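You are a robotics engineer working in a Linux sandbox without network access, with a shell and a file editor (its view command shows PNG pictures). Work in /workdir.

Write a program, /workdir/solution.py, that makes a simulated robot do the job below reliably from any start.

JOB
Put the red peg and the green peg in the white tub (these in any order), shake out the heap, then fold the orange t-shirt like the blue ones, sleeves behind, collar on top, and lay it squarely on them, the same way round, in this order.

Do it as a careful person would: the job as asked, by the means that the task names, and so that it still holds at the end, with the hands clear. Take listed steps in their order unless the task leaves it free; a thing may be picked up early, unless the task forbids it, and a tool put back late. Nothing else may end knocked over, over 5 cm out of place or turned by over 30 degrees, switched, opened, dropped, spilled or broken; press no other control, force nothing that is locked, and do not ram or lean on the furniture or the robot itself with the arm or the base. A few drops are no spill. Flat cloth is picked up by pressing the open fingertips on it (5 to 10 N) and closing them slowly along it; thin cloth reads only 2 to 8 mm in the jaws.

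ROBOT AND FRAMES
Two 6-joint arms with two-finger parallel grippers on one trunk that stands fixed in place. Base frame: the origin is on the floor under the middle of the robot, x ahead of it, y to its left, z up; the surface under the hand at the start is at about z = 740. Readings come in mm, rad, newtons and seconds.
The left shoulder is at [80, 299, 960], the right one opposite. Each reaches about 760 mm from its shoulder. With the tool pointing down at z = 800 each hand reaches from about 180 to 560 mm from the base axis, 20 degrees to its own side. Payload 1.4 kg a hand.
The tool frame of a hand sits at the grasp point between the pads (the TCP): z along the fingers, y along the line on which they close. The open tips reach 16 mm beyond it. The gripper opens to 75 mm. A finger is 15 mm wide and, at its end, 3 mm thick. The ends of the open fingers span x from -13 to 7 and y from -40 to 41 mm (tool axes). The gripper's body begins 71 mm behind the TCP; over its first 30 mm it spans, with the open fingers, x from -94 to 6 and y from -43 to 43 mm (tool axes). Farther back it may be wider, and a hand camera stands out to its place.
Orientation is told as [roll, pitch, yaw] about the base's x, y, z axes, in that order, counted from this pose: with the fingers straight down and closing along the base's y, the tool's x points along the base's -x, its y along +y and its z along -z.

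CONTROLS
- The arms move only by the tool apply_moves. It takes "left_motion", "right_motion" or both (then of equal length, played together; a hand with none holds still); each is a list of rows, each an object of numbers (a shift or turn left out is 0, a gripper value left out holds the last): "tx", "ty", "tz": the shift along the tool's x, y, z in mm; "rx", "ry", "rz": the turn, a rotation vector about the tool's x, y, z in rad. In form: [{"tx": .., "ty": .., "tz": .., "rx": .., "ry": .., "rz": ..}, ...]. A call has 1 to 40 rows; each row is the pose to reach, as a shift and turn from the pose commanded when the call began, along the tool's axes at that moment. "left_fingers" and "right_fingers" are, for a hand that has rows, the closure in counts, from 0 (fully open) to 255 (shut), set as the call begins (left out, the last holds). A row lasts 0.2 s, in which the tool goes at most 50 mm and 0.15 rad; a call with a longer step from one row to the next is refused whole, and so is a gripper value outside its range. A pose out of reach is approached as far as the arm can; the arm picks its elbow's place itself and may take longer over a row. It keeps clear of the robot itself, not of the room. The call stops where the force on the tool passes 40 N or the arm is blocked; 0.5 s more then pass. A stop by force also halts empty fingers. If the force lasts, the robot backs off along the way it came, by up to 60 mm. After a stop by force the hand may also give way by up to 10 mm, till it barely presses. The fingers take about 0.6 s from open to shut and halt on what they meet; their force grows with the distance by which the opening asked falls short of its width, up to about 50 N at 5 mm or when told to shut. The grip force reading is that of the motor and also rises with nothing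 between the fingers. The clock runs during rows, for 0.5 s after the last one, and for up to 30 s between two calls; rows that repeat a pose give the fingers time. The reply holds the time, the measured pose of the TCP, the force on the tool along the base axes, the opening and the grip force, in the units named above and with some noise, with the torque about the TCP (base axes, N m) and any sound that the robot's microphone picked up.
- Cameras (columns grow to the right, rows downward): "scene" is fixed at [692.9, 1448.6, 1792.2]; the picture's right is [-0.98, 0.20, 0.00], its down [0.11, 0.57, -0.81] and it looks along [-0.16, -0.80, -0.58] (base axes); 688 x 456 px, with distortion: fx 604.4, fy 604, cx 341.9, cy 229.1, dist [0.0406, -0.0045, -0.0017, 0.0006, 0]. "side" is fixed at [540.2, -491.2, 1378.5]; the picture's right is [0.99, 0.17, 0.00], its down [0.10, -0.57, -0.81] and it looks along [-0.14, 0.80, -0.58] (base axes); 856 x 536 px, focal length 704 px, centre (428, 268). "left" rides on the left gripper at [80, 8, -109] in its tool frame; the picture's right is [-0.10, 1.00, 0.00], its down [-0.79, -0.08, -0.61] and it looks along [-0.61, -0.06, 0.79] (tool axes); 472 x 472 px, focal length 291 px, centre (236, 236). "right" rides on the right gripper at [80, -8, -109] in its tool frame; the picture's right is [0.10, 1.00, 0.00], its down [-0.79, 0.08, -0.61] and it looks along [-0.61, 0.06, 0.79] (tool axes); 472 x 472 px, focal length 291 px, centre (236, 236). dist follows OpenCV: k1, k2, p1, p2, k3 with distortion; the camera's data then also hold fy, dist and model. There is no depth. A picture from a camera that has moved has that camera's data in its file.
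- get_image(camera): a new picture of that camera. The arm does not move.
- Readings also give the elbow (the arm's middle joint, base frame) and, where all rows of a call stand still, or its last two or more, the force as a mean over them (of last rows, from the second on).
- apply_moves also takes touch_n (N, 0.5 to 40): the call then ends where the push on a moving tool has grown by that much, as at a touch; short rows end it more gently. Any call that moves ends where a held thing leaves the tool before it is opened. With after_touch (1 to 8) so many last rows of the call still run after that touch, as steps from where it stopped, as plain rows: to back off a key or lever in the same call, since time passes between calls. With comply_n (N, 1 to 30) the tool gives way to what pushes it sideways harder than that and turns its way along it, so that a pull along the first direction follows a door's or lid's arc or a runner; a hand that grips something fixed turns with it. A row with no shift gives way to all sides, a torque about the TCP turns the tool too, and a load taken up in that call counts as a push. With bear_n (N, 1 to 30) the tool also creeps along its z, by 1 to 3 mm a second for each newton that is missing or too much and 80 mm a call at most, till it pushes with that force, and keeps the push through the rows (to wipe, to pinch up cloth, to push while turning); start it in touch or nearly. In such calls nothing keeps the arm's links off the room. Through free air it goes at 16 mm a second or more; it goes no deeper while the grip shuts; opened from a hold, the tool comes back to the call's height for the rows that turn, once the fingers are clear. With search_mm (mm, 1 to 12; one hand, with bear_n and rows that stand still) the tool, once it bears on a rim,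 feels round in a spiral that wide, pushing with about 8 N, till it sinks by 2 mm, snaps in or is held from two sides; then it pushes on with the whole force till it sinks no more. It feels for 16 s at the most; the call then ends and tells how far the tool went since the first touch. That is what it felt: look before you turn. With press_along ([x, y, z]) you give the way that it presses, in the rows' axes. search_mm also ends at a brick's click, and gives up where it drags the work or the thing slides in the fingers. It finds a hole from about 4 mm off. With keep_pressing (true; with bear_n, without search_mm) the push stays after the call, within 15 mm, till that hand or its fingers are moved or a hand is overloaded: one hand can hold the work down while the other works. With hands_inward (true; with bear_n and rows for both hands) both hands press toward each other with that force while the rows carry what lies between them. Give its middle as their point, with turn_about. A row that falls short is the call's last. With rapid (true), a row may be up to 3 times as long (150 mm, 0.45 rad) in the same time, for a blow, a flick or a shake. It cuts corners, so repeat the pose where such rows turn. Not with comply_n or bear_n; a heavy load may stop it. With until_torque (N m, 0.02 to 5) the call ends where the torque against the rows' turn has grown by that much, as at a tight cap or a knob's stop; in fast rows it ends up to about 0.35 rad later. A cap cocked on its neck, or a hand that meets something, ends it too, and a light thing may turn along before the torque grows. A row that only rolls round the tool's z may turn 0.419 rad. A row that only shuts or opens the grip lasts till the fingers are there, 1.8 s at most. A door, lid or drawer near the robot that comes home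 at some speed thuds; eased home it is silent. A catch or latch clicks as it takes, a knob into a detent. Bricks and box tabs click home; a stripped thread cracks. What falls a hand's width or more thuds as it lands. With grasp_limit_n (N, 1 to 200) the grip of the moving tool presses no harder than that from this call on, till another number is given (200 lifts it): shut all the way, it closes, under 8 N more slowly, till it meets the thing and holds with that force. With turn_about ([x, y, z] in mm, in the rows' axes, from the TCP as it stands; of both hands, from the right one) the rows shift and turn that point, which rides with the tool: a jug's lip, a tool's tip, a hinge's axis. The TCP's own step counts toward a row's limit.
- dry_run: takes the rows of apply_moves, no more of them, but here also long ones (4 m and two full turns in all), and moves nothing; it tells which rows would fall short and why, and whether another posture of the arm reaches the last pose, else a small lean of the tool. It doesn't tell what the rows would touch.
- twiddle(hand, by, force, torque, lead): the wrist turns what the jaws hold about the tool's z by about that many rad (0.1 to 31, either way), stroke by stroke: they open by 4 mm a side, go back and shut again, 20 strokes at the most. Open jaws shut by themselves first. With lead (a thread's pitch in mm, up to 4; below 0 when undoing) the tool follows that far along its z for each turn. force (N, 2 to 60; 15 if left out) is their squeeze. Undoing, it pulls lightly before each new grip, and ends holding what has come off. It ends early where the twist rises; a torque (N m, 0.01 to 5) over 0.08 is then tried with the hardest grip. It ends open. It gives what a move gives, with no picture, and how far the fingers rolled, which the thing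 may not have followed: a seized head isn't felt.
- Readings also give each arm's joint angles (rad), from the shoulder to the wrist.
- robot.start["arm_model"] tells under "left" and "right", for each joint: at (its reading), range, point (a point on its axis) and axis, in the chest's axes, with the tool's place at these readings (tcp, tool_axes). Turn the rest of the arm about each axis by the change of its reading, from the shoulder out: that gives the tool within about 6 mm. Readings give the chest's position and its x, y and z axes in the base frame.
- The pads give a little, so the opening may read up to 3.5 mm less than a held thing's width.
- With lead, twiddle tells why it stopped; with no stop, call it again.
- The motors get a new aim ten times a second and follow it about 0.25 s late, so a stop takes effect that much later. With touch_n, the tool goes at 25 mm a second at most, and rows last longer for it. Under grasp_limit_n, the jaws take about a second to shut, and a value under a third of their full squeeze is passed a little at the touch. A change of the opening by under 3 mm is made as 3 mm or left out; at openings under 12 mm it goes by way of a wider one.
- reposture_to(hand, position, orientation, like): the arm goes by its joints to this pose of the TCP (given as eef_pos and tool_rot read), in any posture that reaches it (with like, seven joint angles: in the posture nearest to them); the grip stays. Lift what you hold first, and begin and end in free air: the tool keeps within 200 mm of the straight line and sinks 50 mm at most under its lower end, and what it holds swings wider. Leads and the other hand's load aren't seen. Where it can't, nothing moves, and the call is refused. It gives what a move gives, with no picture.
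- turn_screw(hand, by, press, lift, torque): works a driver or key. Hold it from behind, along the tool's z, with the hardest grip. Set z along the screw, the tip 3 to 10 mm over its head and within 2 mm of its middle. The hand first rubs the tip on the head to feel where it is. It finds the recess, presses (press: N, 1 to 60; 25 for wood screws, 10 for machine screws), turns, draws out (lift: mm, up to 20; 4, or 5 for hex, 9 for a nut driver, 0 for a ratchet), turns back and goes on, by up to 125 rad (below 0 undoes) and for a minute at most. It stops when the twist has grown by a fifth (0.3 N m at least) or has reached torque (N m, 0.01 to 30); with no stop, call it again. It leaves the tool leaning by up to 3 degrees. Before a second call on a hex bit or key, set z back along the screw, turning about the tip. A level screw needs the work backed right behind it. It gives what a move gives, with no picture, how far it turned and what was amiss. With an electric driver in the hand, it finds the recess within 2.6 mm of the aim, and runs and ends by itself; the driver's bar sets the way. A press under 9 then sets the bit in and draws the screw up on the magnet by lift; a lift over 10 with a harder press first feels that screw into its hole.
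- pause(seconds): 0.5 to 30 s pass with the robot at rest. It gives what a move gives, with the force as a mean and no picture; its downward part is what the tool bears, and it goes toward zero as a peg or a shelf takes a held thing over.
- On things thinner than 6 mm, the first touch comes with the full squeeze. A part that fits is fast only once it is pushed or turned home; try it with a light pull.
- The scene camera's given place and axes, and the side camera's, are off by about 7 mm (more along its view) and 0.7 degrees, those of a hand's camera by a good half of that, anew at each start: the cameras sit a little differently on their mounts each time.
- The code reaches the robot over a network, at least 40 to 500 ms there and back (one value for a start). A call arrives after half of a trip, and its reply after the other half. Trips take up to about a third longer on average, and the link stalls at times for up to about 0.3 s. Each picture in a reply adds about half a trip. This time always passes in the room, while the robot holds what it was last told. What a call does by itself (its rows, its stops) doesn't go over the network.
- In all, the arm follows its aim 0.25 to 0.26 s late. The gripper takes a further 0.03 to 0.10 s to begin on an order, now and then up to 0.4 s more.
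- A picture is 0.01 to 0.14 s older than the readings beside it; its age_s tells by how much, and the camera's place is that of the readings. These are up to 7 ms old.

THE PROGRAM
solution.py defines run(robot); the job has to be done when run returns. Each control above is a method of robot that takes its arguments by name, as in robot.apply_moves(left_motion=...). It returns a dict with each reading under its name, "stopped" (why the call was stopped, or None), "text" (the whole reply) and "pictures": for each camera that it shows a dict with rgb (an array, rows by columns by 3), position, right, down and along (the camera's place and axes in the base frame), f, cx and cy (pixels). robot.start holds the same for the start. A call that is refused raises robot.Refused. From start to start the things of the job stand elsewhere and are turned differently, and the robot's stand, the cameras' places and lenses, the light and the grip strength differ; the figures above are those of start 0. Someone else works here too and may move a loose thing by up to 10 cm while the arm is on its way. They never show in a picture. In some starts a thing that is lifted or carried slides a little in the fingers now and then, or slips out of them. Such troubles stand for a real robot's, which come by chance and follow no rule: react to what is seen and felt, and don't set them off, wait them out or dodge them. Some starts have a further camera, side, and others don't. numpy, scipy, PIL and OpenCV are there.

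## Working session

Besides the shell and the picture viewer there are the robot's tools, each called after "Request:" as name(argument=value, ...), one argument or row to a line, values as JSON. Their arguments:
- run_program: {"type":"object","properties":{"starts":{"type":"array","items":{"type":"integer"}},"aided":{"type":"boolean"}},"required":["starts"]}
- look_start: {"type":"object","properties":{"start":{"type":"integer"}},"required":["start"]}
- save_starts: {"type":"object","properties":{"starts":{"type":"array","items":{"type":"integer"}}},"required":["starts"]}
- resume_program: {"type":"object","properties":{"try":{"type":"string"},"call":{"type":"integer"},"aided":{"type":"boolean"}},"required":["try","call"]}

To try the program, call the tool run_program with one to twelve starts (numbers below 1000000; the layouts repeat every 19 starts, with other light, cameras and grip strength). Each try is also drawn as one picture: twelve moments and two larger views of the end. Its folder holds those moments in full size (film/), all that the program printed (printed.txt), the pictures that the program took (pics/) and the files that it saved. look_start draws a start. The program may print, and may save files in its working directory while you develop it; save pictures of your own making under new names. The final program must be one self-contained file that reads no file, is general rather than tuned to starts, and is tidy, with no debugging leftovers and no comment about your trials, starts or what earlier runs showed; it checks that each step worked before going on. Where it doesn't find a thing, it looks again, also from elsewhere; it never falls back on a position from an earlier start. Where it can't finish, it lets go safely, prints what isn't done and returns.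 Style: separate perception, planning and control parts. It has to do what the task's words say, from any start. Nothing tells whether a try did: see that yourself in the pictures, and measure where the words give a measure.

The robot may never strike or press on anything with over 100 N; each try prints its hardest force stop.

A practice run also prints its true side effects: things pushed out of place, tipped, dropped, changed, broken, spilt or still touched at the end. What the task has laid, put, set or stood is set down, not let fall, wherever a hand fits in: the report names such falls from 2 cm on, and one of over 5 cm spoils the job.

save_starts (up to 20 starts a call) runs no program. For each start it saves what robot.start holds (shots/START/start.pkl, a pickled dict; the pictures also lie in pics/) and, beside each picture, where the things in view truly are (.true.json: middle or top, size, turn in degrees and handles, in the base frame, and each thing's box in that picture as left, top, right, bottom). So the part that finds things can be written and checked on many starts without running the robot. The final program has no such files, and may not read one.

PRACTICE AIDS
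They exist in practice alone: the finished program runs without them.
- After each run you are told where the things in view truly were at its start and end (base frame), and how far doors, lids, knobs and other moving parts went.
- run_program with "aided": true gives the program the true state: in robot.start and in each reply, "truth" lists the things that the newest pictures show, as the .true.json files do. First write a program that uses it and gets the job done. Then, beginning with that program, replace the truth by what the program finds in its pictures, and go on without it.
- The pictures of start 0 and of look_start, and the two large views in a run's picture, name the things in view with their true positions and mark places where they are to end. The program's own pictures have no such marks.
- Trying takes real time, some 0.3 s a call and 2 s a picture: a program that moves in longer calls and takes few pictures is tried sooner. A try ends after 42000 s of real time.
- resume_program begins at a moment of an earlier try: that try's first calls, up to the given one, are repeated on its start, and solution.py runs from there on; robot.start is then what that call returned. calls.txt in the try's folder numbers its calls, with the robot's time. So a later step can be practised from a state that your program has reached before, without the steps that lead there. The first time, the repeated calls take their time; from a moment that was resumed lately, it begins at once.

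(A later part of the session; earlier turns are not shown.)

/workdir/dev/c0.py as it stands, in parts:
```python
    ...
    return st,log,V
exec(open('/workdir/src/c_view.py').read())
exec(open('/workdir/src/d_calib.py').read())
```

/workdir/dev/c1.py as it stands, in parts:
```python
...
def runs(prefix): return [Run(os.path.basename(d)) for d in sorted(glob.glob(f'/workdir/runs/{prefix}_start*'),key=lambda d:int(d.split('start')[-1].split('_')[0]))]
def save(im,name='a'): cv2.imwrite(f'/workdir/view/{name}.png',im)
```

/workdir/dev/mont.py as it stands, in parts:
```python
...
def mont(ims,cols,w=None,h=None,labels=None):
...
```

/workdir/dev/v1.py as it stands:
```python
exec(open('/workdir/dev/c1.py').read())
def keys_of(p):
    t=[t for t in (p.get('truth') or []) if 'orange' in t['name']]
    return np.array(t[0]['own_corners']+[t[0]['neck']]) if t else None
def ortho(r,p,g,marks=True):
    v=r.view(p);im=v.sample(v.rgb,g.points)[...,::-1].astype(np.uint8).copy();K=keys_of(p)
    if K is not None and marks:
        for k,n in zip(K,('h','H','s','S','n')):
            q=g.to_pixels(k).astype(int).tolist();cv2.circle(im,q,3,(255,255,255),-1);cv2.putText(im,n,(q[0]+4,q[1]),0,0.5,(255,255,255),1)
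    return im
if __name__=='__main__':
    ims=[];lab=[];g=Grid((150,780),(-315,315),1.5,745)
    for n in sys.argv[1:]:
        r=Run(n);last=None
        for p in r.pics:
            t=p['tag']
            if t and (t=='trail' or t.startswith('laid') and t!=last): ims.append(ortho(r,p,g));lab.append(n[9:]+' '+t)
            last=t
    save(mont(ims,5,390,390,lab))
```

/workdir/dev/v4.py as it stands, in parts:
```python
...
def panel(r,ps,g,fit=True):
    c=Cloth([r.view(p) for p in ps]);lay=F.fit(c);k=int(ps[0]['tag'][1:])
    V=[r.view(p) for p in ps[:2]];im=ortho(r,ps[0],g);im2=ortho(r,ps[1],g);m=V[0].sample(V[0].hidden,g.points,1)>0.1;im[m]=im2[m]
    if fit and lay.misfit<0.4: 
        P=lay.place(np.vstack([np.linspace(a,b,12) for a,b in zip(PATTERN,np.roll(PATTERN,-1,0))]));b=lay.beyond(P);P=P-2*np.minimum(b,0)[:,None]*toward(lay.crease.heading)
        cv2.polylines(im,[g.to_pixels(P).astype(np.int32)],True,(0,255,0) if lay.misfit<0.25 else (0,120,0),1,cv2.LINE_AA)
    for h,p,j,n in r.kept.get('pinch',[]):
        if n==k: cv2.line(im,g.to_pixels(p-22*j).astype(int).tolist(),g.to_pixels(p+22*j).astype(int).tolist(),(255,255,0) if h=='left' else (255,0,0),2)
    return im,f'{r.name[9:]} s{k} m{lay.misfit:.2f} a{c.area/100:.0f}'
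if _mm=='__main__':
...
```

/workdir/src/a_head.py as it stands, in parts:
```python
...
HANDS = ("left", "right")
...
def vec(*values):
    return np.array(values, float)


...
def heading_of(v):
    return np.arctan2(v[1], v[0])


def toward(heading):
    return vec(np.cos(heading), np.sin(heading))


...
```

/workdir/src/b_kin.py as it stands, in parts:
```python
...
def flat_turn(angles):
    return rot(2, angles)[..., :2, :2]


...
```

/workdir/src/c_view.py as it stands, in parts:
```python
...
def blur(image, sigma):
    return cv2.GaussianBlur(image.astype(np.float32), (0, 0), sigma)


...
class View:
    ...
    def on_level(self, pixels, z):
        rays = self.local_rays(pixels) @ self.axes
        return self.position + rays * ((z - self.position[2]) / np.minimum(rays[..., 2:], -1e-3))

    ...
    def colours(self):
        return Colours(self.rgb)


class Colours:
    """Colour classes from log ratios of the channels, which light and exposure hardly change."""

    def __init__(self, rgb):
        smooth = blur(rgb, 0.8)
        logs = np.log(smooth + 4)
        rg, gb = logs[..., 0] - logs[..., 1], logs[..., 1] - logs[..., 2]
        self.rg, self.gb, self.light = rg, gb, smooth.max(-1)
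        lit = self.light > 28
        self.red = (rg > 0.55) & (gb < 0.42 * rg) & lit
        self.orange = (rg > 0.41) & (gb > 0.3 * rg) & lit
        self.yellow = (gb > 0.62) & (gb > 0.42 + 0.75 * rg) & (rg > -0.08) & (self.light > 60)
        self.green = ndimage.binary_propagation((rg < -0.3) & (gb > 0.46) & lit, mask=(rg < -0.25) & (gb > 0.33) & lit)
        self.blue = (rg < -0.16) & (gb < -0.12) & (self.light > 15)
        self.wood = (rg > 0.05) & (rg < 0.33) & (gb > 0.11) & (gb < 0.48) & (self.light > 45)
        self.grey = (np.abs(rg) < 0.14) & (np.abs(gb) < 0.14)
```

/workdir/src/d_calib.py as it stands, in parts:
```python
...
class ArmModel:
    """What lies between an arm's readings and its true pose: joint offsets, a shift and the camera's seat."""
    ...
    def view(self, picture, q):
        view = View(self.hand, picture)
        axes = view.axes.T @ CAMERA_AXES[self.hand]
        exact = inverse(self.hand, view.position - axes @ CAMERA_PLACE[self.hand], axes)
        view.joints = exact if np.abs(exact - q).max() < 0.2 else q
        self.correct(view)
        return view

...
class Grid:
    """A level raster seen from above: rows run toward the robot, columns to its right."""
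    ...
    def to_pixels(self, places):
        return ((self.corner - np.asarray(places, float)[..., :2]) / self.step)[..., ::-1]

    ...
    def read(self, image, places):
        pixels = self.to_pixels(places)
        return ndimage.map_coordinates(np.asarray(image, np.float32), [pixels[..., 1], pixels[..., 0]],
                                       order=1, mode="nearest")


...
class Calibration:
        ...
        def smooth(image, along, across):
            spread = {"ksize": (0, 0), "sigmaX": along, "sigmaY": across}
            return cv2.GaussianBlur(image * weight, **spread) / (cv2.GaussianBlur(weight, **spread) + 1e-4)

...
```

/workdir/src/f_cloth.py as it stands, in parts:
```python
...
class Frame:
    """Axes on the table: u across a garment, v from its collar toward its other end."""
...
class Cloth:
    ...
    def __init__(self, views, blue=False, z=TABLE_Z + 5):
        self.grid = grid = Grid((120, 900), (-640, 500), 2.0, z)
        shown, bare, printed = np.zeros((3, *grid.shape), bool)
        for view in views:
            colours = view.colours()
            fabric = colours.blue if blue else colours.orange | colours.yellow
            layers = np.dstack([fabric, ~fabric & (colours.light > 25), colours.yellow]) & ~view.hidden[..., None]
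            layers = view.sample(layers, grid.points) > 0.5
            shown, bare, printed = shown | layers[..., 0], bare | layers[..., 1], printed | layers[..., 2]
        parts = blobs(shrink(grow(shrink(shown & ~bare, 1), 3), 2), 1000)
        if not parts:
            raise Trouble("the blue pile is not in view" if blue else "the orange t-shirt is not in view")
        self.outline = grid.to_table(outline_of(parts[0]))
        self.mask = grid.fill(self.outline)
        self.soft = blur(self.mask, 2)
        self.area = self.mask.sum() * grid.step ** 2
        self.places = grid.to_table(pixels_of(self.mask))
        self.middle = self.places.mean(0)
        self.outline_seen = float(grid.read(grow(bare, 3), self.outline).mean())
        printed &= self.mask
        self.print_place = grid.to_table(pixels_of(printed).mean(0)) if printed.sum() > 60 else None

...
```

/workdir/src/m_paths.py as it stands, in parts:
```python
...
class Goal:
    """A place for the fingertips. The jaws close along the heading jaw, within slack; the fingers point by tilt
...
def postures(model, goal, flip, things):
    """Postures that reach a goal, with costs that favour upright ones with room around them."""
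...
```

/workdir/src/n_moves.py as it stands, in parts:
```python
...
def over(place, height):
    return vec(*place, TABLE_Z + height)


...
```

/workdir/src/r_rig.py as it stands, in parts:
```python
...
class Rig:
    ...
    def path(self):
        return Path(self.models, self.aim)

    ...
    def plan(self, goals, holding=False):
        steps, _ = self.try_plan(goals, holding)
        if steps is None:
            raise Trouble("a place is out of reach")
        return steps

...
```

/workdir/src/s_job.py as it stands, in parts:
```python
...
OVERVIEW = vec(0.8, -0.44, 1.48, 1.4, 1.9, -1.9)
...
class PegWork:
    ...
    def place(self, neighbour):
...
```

View /workdir/view/a.png

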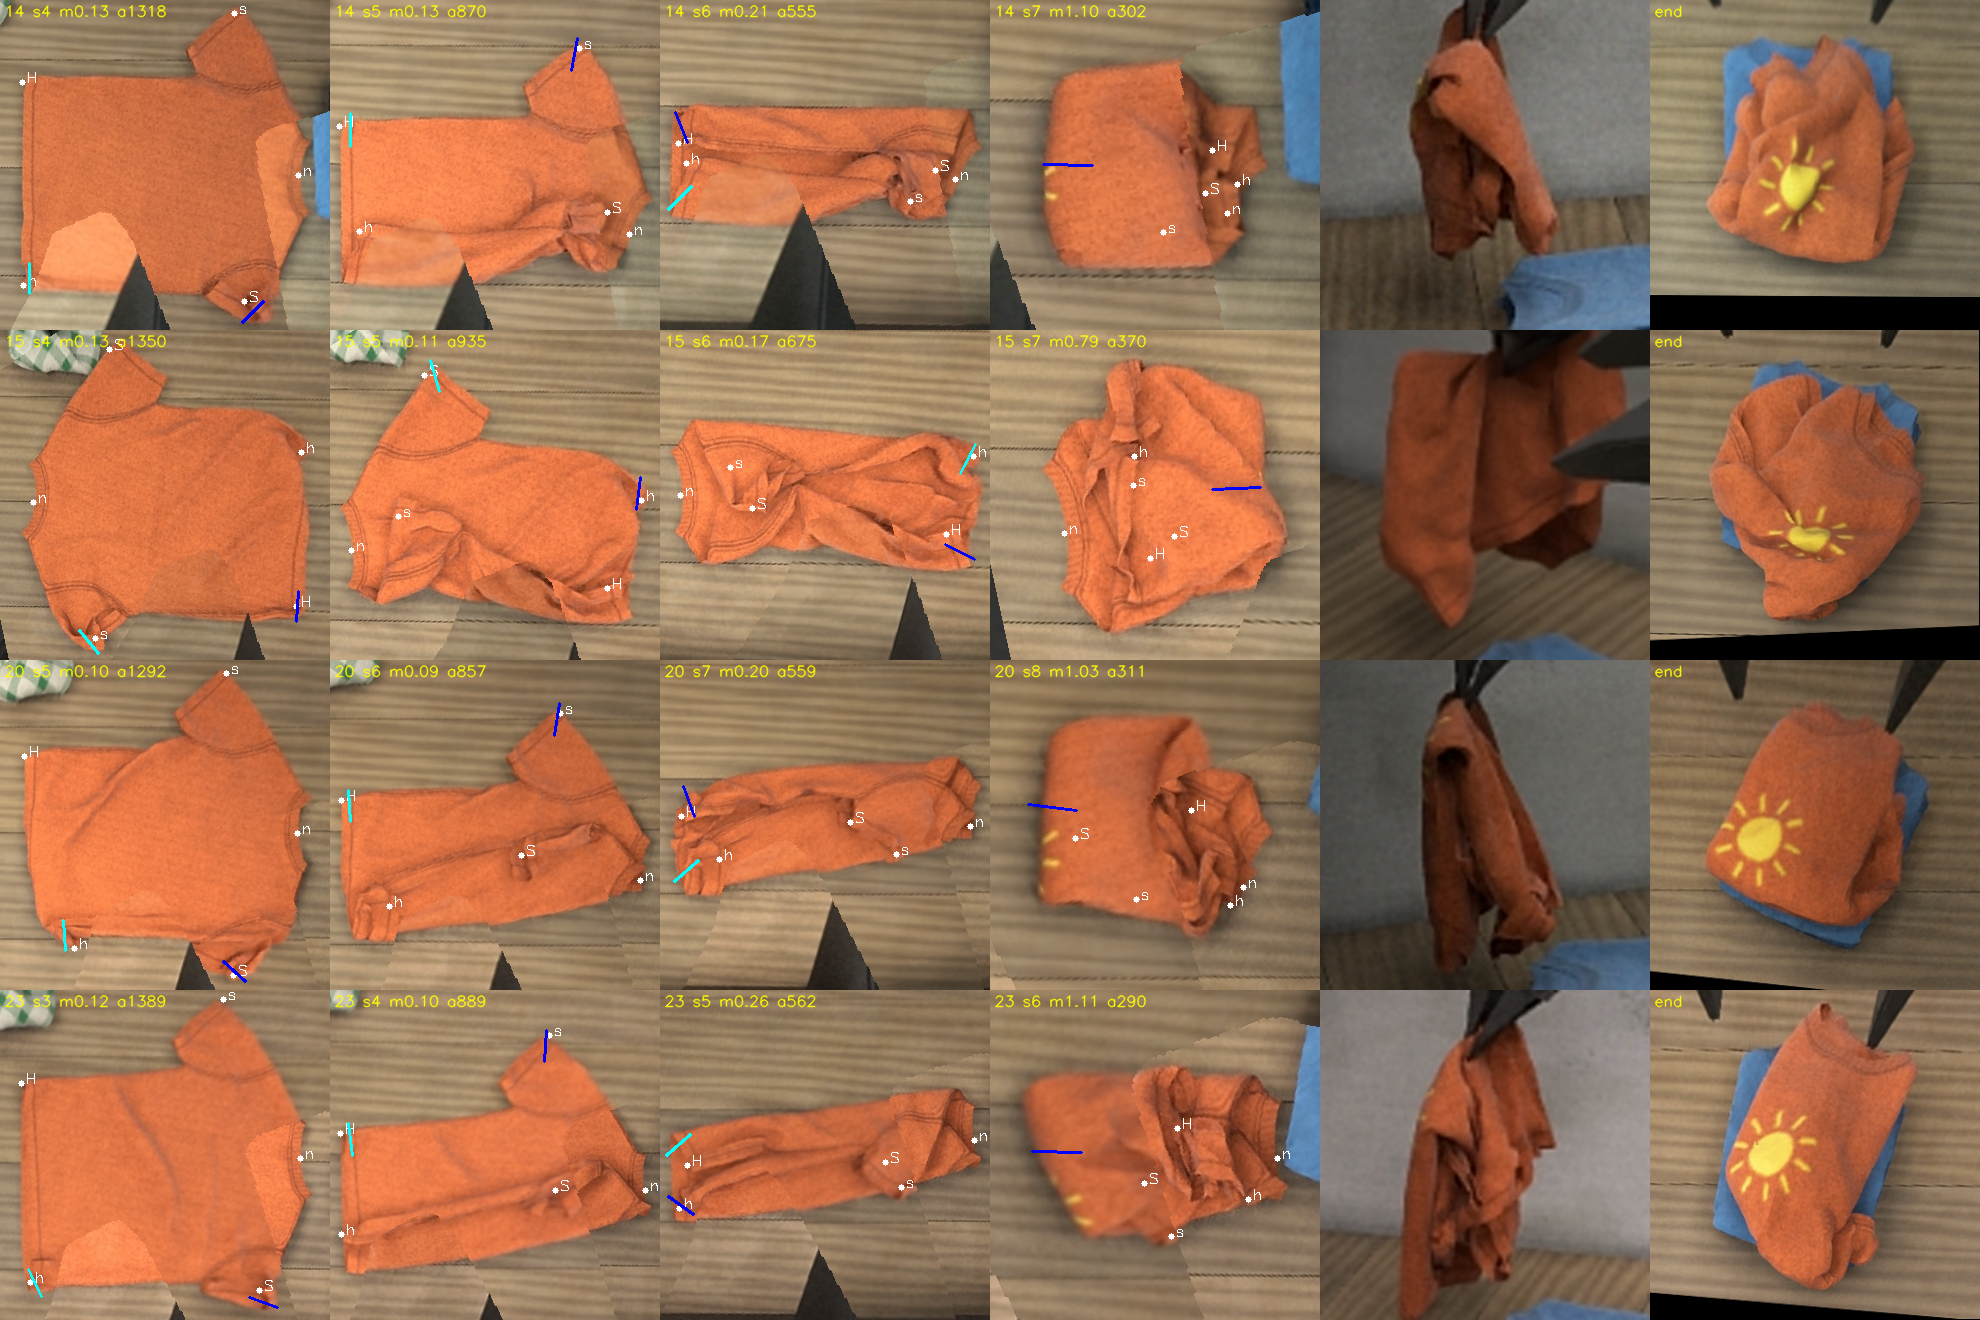

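View /workdir/runs/008_start20/film.png

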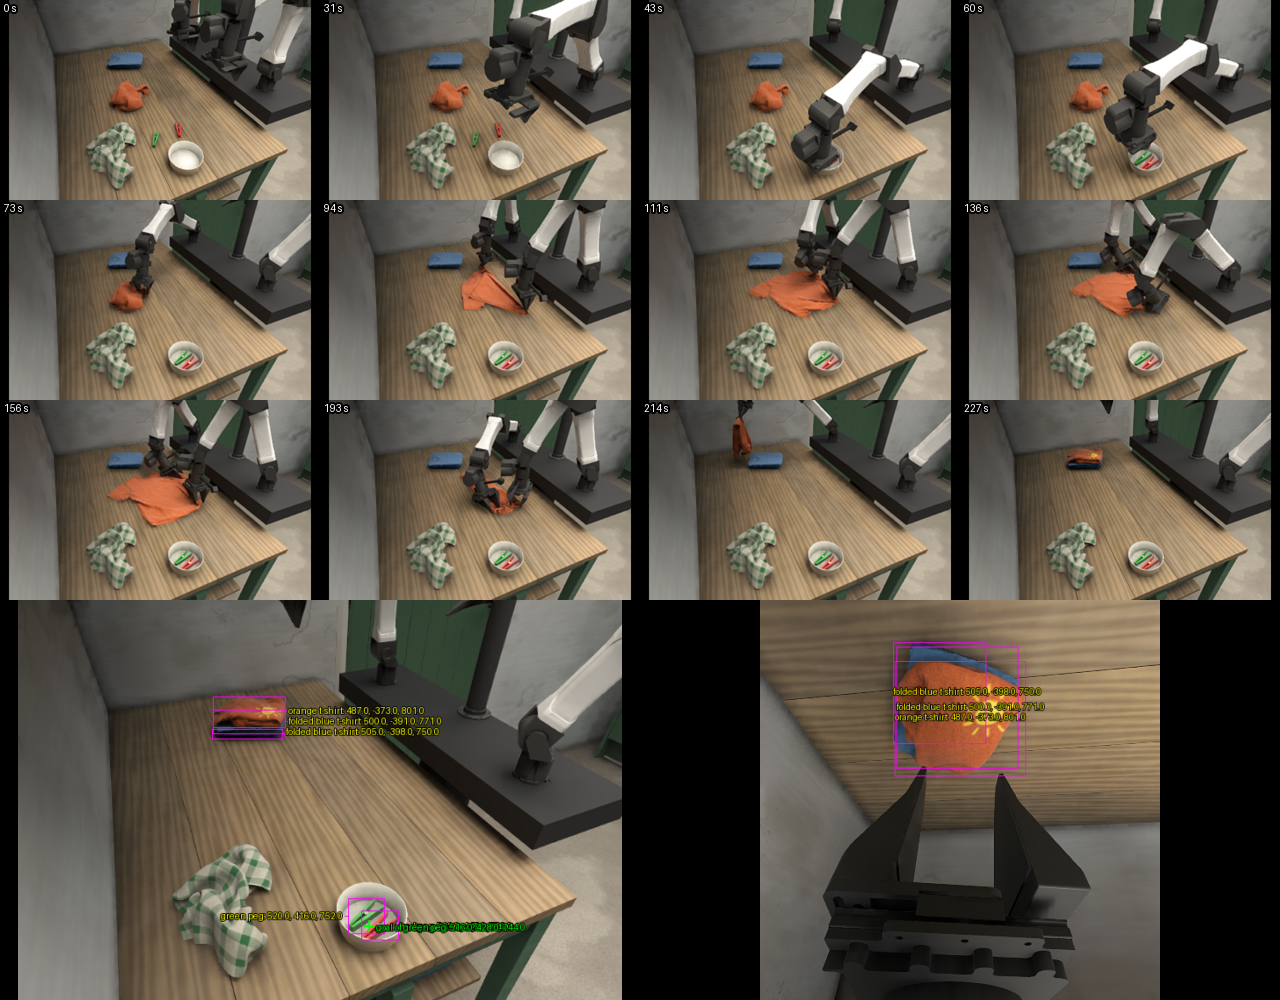

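```bash
cd /workdir && which gcc cc g++ clang tcc rustc go as ld 2>/dev/null; python3 -c "import numba" 2>&1 | tail -1; cat > dev/t24.py <<'E'
exec(open('/workdir/dev/c1.py').read())
from multiprocessing import Pool
M={h:ArmModel(h) for h in HANDS};S={h:OVERVIEW for h in HANDS}
SL=0.4
def track(F,a,top,b,out,h,land):
    jaw=heading_of(F.axes@out)
    return [Goal(over(F.place(a),1),jaw,SL),Goal(over(F.place(top),h),jaw,SL,0.15,0.5),Goal(over(F.place(b),land),jaw,SL,0.45,0.5)]
def two(T):
    return min(plan(M,S,dict(zip(hs,T)))[1] for hs in (HANDS,HANDS[::-1]))
def ev(a):
    deg,x,y=a;ang=np.radians(deg+90);F=Frame(vec(x,y)-flat_turn(ang)@vec(0,212),ang)
    c=[two([track(F,(s*62,413),(s*62,212),(s*62,45),vec(0,1),170,28) for s in (1,-1)])]
    for s in (1,-1):
        if c[-1]==np.inf: c.append(np.inf); continue
        c.append(two([track(F,(s*231,122),(s*88,122),(-s*30,122),vec(s,0),110,16),track(F,(s*140,385),(s*88,385),(s*56,385),vec(s,0),36,16)]))
    return c
if __name__=='__main__':
    X=range(400,521,30);Y=range(-90,91,45);D=range(-180,1,15)
    A=[(d,x,y) for d in D for x in X for y in Y]
    t=time.time();R=np.array(Pool(2).map(ev,A)).reshape(len(D),len(X),len(Y),3);print(time.time()-t)
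    for d,r in zip(D,R):
        print('%4d'%d,' | '.join(' '.join(('%3.1f'%c.sum() if c.sum()<9 else ' . ' if c[0]>99 else ' h ' if c[1]>99 else ' hs') for c in row) for row in r))
E
OMP_NUM_THREADS=1 python3 dev/t24.py
```

```text
ModuleNotFoundError: No module named 'numba'
20.404675483703613
-180  .   .   .   .   .  |  .   .   h   .   .  |  .   .   .   .   .  |  .   .   .   .   .  |  .   .   .   .   . 
-165  .   .   .   .   .  |  .   .   .   .   .  |  .   .   .   .   .  |  .   .   .   .   .  |  .   .   .   .   . 
-150  .   .   .   .   .  |  .   .   .   .   .  |  .   .   .   .   .  |  .   .   .   .   .  |  .   .   .   .   . 
-135  .   .   .   .   .  |  .   .   .   .   .  |  .   .   .   .   .  |  .   .   .   .   .  |  .   .   .   .   . 
-120  .   .   .   .   .  |  .   .   .   .   .  |  .   .   .   .   .  |  .   .   .   .   .  |  .   .   .   .   . 
-105  .   .   .   .   .  |  .   .   .   .   .  |  .   .   .   .   .  |  .   .   .   .   .  |  .   .   .   .   . 
 -90  .   .   .   .   .  |  .   .   .   .   .  |  .   .   .   .   .  |  .   .   .   .   .  |  .   .   .   .   . 
 -75  .   .   .   .   .  |  .   .   .   .   .  |  .   .   .   .   .  |  .   .   .   .   .  |  .   .   .   h   . 
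 -60  .   .   .   .   .  |  .   .   .   .   .  |  .   .   .   .   .  |  .   .   .   .   h  |  .   .   .   .   . 
 -45  .   .   .   .   .  |  .   .   .   .   .  |  .   .   .   .   .  |  .   .   .   .   h  |  .   .   .   .   . 
 -30  .   .   .   .   .  |  .   .   .   .   .  |  .   .   .   .   .  |  .   .   .   .   .  |  .   .   .   .   . 
 -15  .   .   .   .   .  |  .   .   .   .   .  |  .   .   .   .   .  |  .   .   .   .   .  |  .   .   .   .   . 
   0  .   .   .   .   .  |  .   .   .   .   .  |  .   .   .   .   .  |  .   hs 2.3  h   .  |  .   .   .   .   . 
```

```bash
cd /workdir && cat > dev/t25.py <<'E'
exec(open('/workdir/dev/c1.py').read())
m=ArmModel('right')
for sway in (0,0.25):
  im=np.full((800,1300,3),255,np.uint8);g=Grid((200,790),(-560,400),0.75,745)
  for x in range(230,780,30):
    for y in range(-520,380,40):
        p=g.to_pixels(vec(x,y))
        for j in np.radians(np.arange(0,360,15)):
            q,c=postures(m,Goal(over((x,y),1),j,sway=sway),0,())
            if len(q):
                k=min(c.min()/0.6,1); cv2.line(im,(p*16).astype(int).tolist(),(g.to_pixels(vec(x,y)+14*toward(j))*16).astype(int).tolist(),(0,int(200*(1-k)),int(255*k)),1,cv2.LINE_AA,4)
    cv2.putText(im,str(x),(0,int(p[1])),0,.4,(0,0,0))
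  for y in range(-520,380,40): cv2.putText(im,str(y),(int(g.to_pixels(vec(0,y))[0])-14,795),0,.4,(0,0,0))
  save(im,'a' if sway==0 else 'b')
E
python3 dev/t25.py
```

```text
(no output)
```

View /workdir/view/a.png

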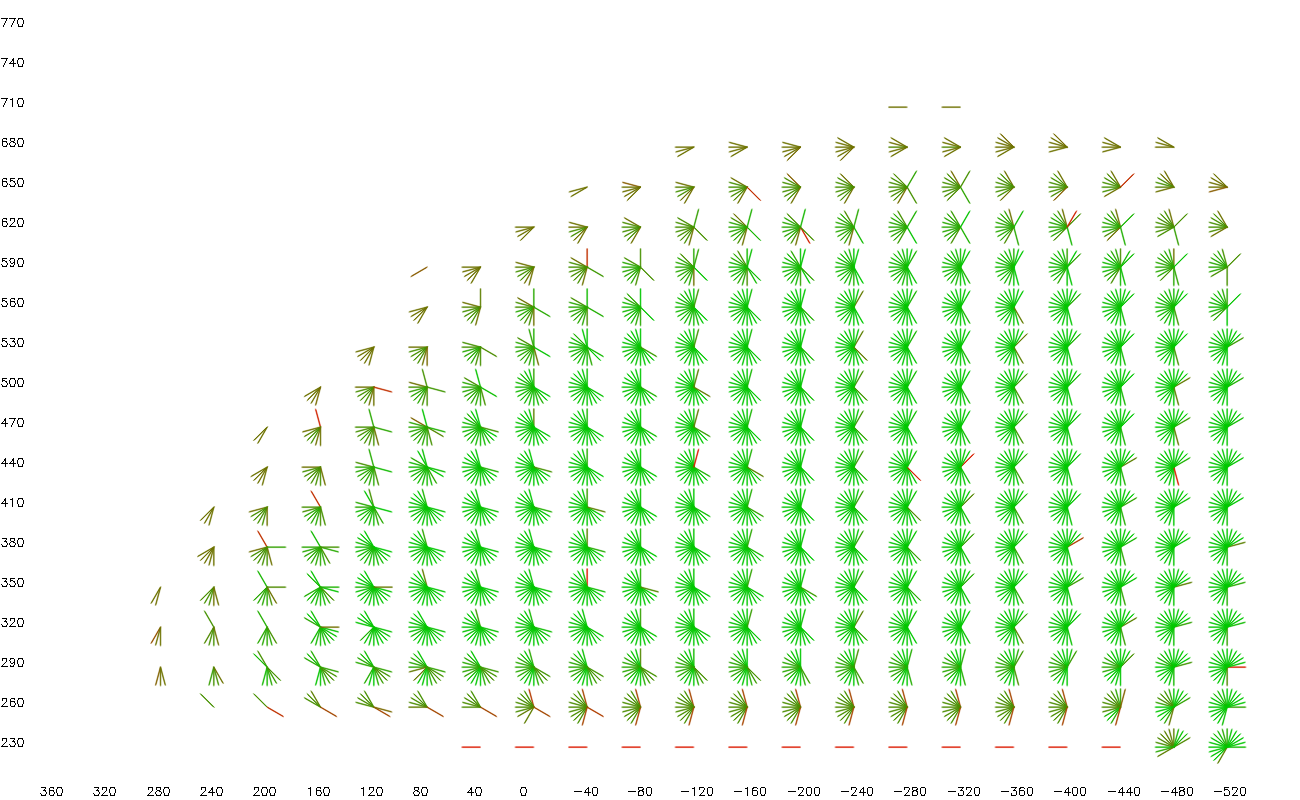

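```bash
cd /workdir && cat dev/v3.py dev/mont.py; grep -h -A1 -E "S2|S5" runs/008_start16/notes.txt | head; grep -h pinched runs/008_start16/notes.txt runs/008_start19/notes.txt; cat > dev/t26.py <<'E'
__name__='x';exec(open('/workdir/dev/v4.py').read())
ims=[];lab=[]
for n,s in ((16,2),(16,5),(19,4),(18,4)):
    r=Run('008_start%d'%n)
    for p in r.pics:
        if p['tag']=='s%d'%s:
            v=r.view(p);c=v.colours();im=v.rgb[...,::-1].copy();m=im//3;m[c.orange]=(0,100,255);m[c.yellow]=(0,255,255)
            ims+=[im[:330],m[:330]];lab+=[f'{n} s{s}','']
save(mont(ims,4,400,280,lab))
E
python3 dev/t26.py
```

```text
import sys
_m=__name__;__name__='x';exec(open('/workdir/dev/v1.py').read())
def states(r,pre='laid'):
    out=[];last=None
    for p in r.pics:
        t=p['tag']
        if t and t.startswith(pre) and p['cam'] in HANDS:
            if t!=last: out.append([])
            out[-1].append(p)
        last=t
    return out
def draw(im,g,lay,col=(0,255,0)):
    P=np.vstack([np.linspace(a,b,12) for a,b in zip(PATTERN,np.roll(PATTERN,-1,0))])
    cv2.polylines(im,[g.to_pixels(lay.place(P)).astype(np.int32)],True,col,1,cv2.LINE_AA)
    for uv,c in ((CUFF,(255,0,0)),(HEM,(255,0,255))):
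        for s in (1,-1): cv2.circle(im,g.to_pixels(lay.place(uv*(s,1))).astype(int).tolist(),4,c,-1)
if _m=='__main__':
    t=time.time();F=FoldedShapes();print(time.time()-t);ims=[];lab=[];g=Grid((150,780),(-315,315),1.5,745)
    for n in sys.argv[1:]:
        r=Run(n)
        for ps in states(r):
            c=Cloth([r.view(p) for p in ps]);t=time.time();lay,m=F.fit(c);im=ortho(r,ps[0],g);draw(im,g,lay)
            ims.append(im);lab.append(f'{n[9:]} {ps[0]["tag"]} {m:.2f} {time.time()-t:.2f}s')
    save(mont(ims,5,390,390,lab))
import cv2,numpy as np,sys
def mont(ims,cols,w=None,h=None,labels=None):
    w=w or max(i.shape[1] for i in ims); h=h or max(i.shape[0] for i in ims)
    rows=(len(ims)+cols-1)//cols
    M=np.zeros((rows*h,cols*w,3),np.uint8)
    for k,i in enumerate(ims):
        s=min(w/i.shape[1],h/i.shape[0])
        j=cv2.resize(i,(int(i.shape[1]*s),int(i.shape[0]*s)),interpolation=cv2.INTER_AREA if s<1 else cv2.INTER_CUBIC)
        if labels: cv2.putText(j,str(labels[k]),(4,16),0,0.5,(0,255,255),1,cv2.LINE_AA)
        r,c=divmod(k,cols); M[r*h:r*h+j.shape[0],c*w:c*w+j.shape[1]]=j
    return M
if __name__=='__main__':
    out,cols,w,h=sys.argv[1],int(sys.argv[2]),int(sys.argv[3]),int(sys.argv[4])
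    fs=sys.argv[5:]
    cv2.imwrite(out,mont([cv2.imread(f) for f in fs],cols,w,h,['/'.join(f.split('/')[-3:]).replace('/pics','').replace('.png','') for f in fs]))
[69 114s 15m] S2 Cloth(804) (0.65, 781.0)
[69 114s 15m] lay_again Cloth(804) Lay([139.  -8.] -96 m0.25)
--
[90 176s 30m] S5 Cloth(949) (0.84, 773.0)
[90 176s 30m] lay_again Cloth(949) Lay([461. 245.] 173 m0.47)
[60 86s 3m]   pinched ('r', [493, -73], 'jaw', -153, 'w', 3.5)
[64 101s 10m]   pinched ('l', [362, 184], 'jaw', 103, 'w', 2.4)
[71 122s 17m]   pinched ('l', [291, -214], 'jaw', 8, 'w', 4.5) ('r', [533, -182], 'jaw', 139, 'w', 2.8)
[78 144s 23m]   pinched ('l', [316, 147], 'jaw', 131, 'w', 2.4) ('r', [287, -171], 'jaw', 25, 'w', 3.1)
[85 164s 26m]   pinched ('l', [626, 89], 'jaw', 20, 'w', 2.1) ('r', [520, -217], 'jaw', 130, 'w', 2.4)
[92 184s 31m]   pinched ('l', [494, 186], 'jaw', 89, 'w', 4.5) ('r', [328, -147], 'jaw', 63, 'w', 3.8)
[99 205s 37m]   pinched ('l', [434, 198], 'jaw', 80, 'w', 3.8) ('r', [244, -139], 'jaw', 47, 'w', 3.1)
[106 225s 41m]   pinched ('l', [568, -104], 'jaw', 39, 'w', 3.1) ('r', [312, -247], 'jaw', 72, 'w', 3.8)
[61 77s 3m]   pinched ('l', [546, 76], 'jaw', 90, 'w', 3.4)
[65 90s 8m]   pinched ('r', [375, -188], 'jaw', 94, 'w', 2.9)
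[72 108s 13m]   pinched ('l', [471, 206], 'jaw', 28, 'w', 2.5) ('r', [517, -86], 'jaw', -7, 'w', 2.7)
[79 128s 18m]   pinched ('l', [655, 72], 'jaw', 54, 'w', 3.1) ('r', [545, -193], 'jaw', 114, 'w', 2.9)
[86 146s 23m]   pinched ('l', [537, 112], 'jaw', 105, 'w', 3.6)
[90 158s 27m]   pinched ('r', [376, -110], 'jaw', 92, 'w', 2.7)
[97 176s 31m]   pinched ('l', [532, -67], 'jaw', 97, 'w', 3.9) ('r', [320, -222], 'jaw', 82, 'w', 2.2)
[104 196s 36m]   pinched ('l', [649, 148], 'jaw', 31, 'w', 2.9) ('r', [270, 144], 'jaw', 32, 'w', 7.1)
[111 218s 41m]   pinched ('l', [600, 96], 'jaw', 30, 'w', 2.4) ('r', [264, 147], 'jaw', 35, 'w', 4.1)
```

View /workdir/view/a.png

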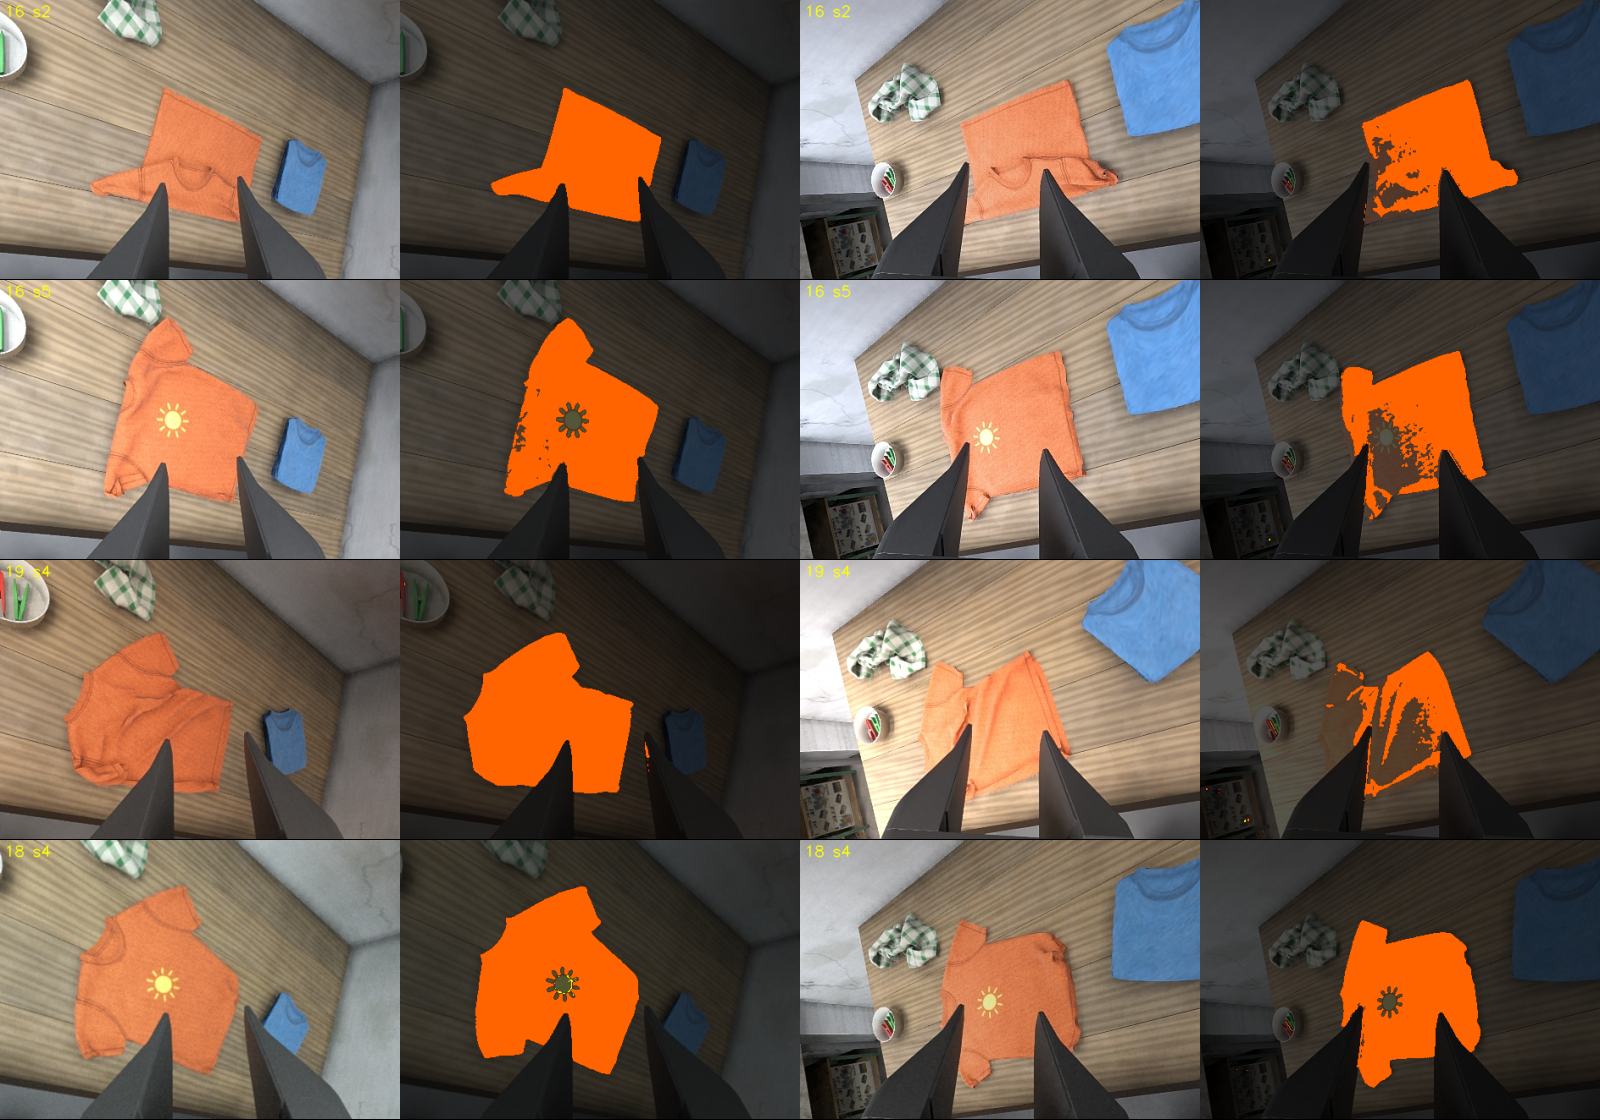

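```bash
cd /workdir && cat > dev/t27.py <<'E'
exec(open('/workdir/dev/c1.py').read())
ims=[];lab=[]
for r in runs('008')+runs('007')[:6]:
  for cam in HANDS:
    H=np.zeros((128,128));
    for p in [p for p in r.pics if p['cam']==cam and p['tag'] and p['tag'][0] in 'sl']:
        v=r.view(p);c=v.colours();px=np.dstack(np.meshgrid(np.arange(472),np.arange(472)));P=v.on_level(px,745)
        m=(P[...,0]>220)&(P[...,0]<700)&(abs(P[...,1])<280)&~v.hidden
        g=blur(v.rgb,.8)[...,1]
        H+=np.histogram2d(-c.rg[m],g[m],128,[(-1.08,.2),(0,256)])[0]
    im=cv2.applyColorMap(np.uint8(255*np.log1p(H)/np.log1p(H.max())),cv2.COLORMAP_TURBO);im=cv2.resize(im,(256,256))
    gg=np.arange(256);cv2.polylines(im,[np.c_[gg,(1.08-np.interp(gg,(130,215),(0.41,0.17)))*200].astype(np.int32)],0,(255,255,255))
    ims.append(im);lab.append(r.name[9:]+cam[0])
save(mont(ims,9,215,215,lab))
E
python3 dev/t27.py
```

```text
/workdir/dev/t27.py:11: RuntimeWarning: invalid value encountered in divide
  im=cv2.applyColorMap(np.uint8(255*np.log1p(H)/np.log1p(H.max())),cv2.COLORMAP_TURBO);im=cv2.resize(im,(256,256))
/workdir/dev/t27.py:11: RuntimeWarning: invalid value encountered in cast
  im=cv2.applyColorMap(np.uint8(255*np.log1p(H)/np.log1p(H.max())),cv2.COLORMAP_TURBO);im=cv2.resize(im,(256,256))
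```

View /workdir/view/a.png

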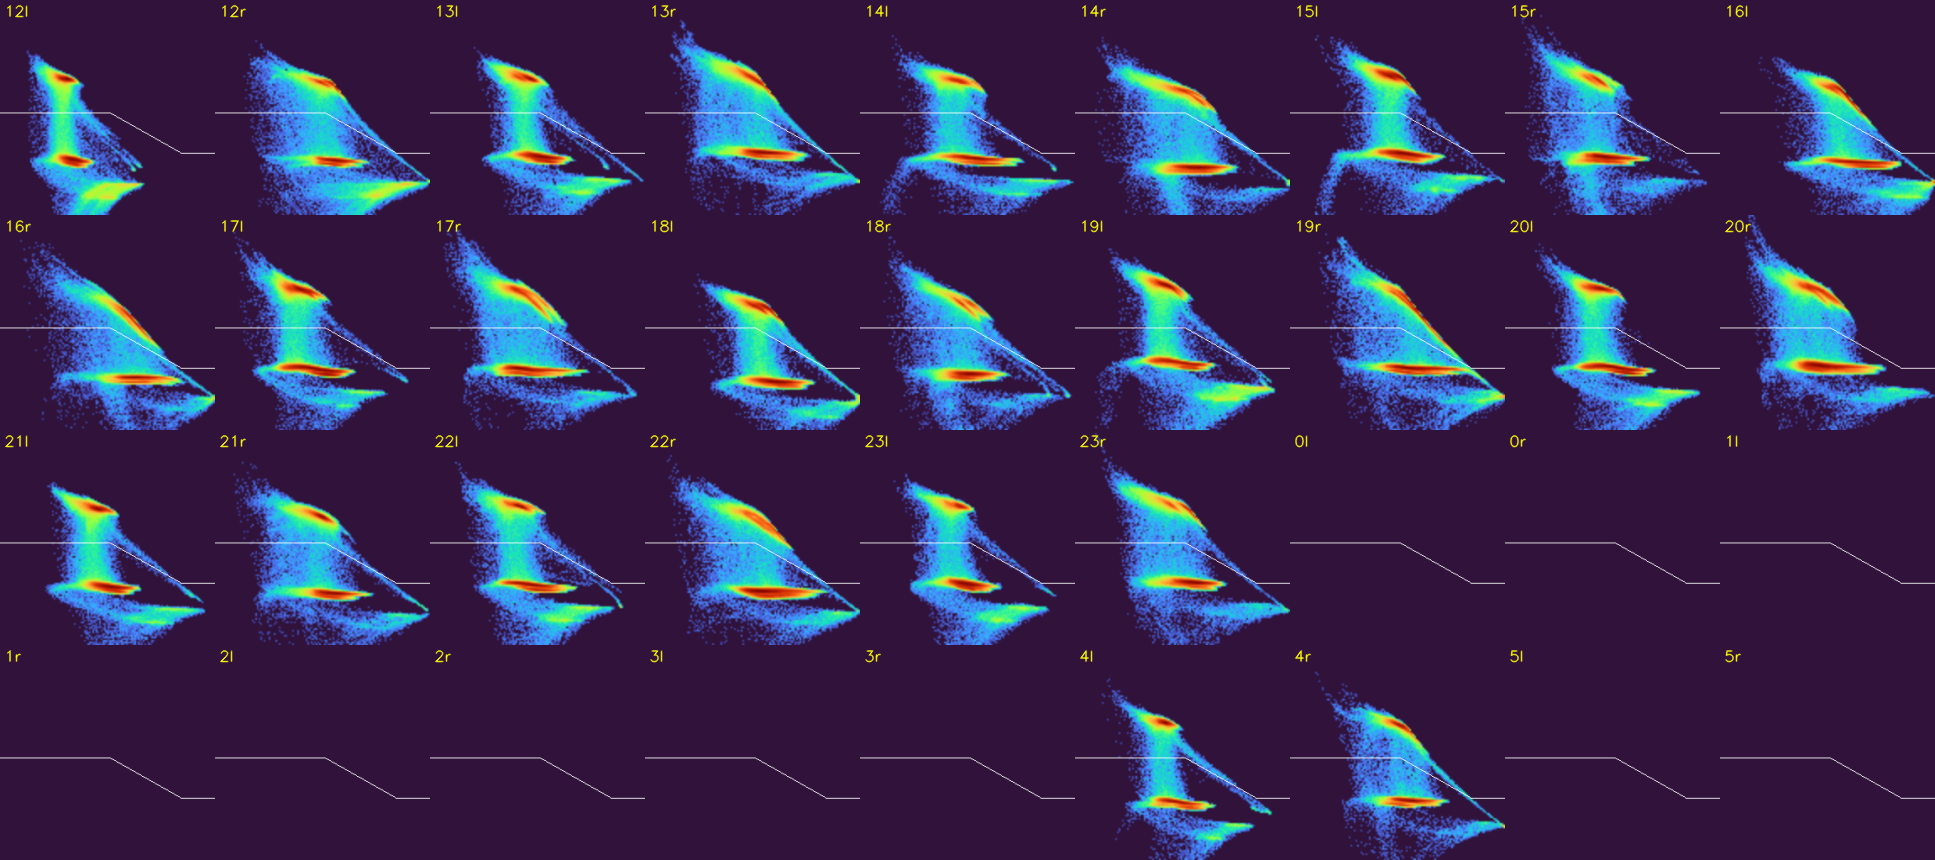

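```bash
cd /workdir && cat > /tmp/p.py <<'E'
import sys;sys.path.insert(0,'dev');from ed import *
sub('src/c_view.py','''        self.orange = (rg > 0.41) & (gb > 0.3 * rg) & lit
        self.yellow = (gb > 0.62) & (gb > 0.42 + 0.75 * rg) & (rg > -0.08) & (self.light > 60)
''','''        self.orange = (rg > np.interp(smooth[..., 1], (100, 170), (0.41, 0.28))) & (gb > 0.3 * rg) & lit
        self.yellow = (gb > 0.25 + np.maximum(rg, 0)) & (rg > -0.09) & (self.light > 60)
        self.clear = (self.light > 25) & ~((smooth[..., 0] > 240) & (rg > 0.08))
''','''    """Colour classes from log ratios of the channels, which light and exposure hardly change."""''','''    """Colour classes from log ratios of the channels. Dark and overexposed pixels are not clear."""''')
sub('src/f_cloth.py','~fabric & (colours.light > 25)','~fabric & colours.clear')
sub('dev/v4.py',"    return im,f","    if c.print_place is not None: cv2.circle(im,g.to_pixels(c.print_place).astype(int).tolist(),3,(255,0,255),-1)\n    return im,f")
E
python3 /tmp/p.py; python3 dev/v4.py 008 12 13 14 15 16 17 18; cp view/a.png view/b.png;  python3 dev/v4.py 008 19 20 21 22 23
```

```text
(no output)
```

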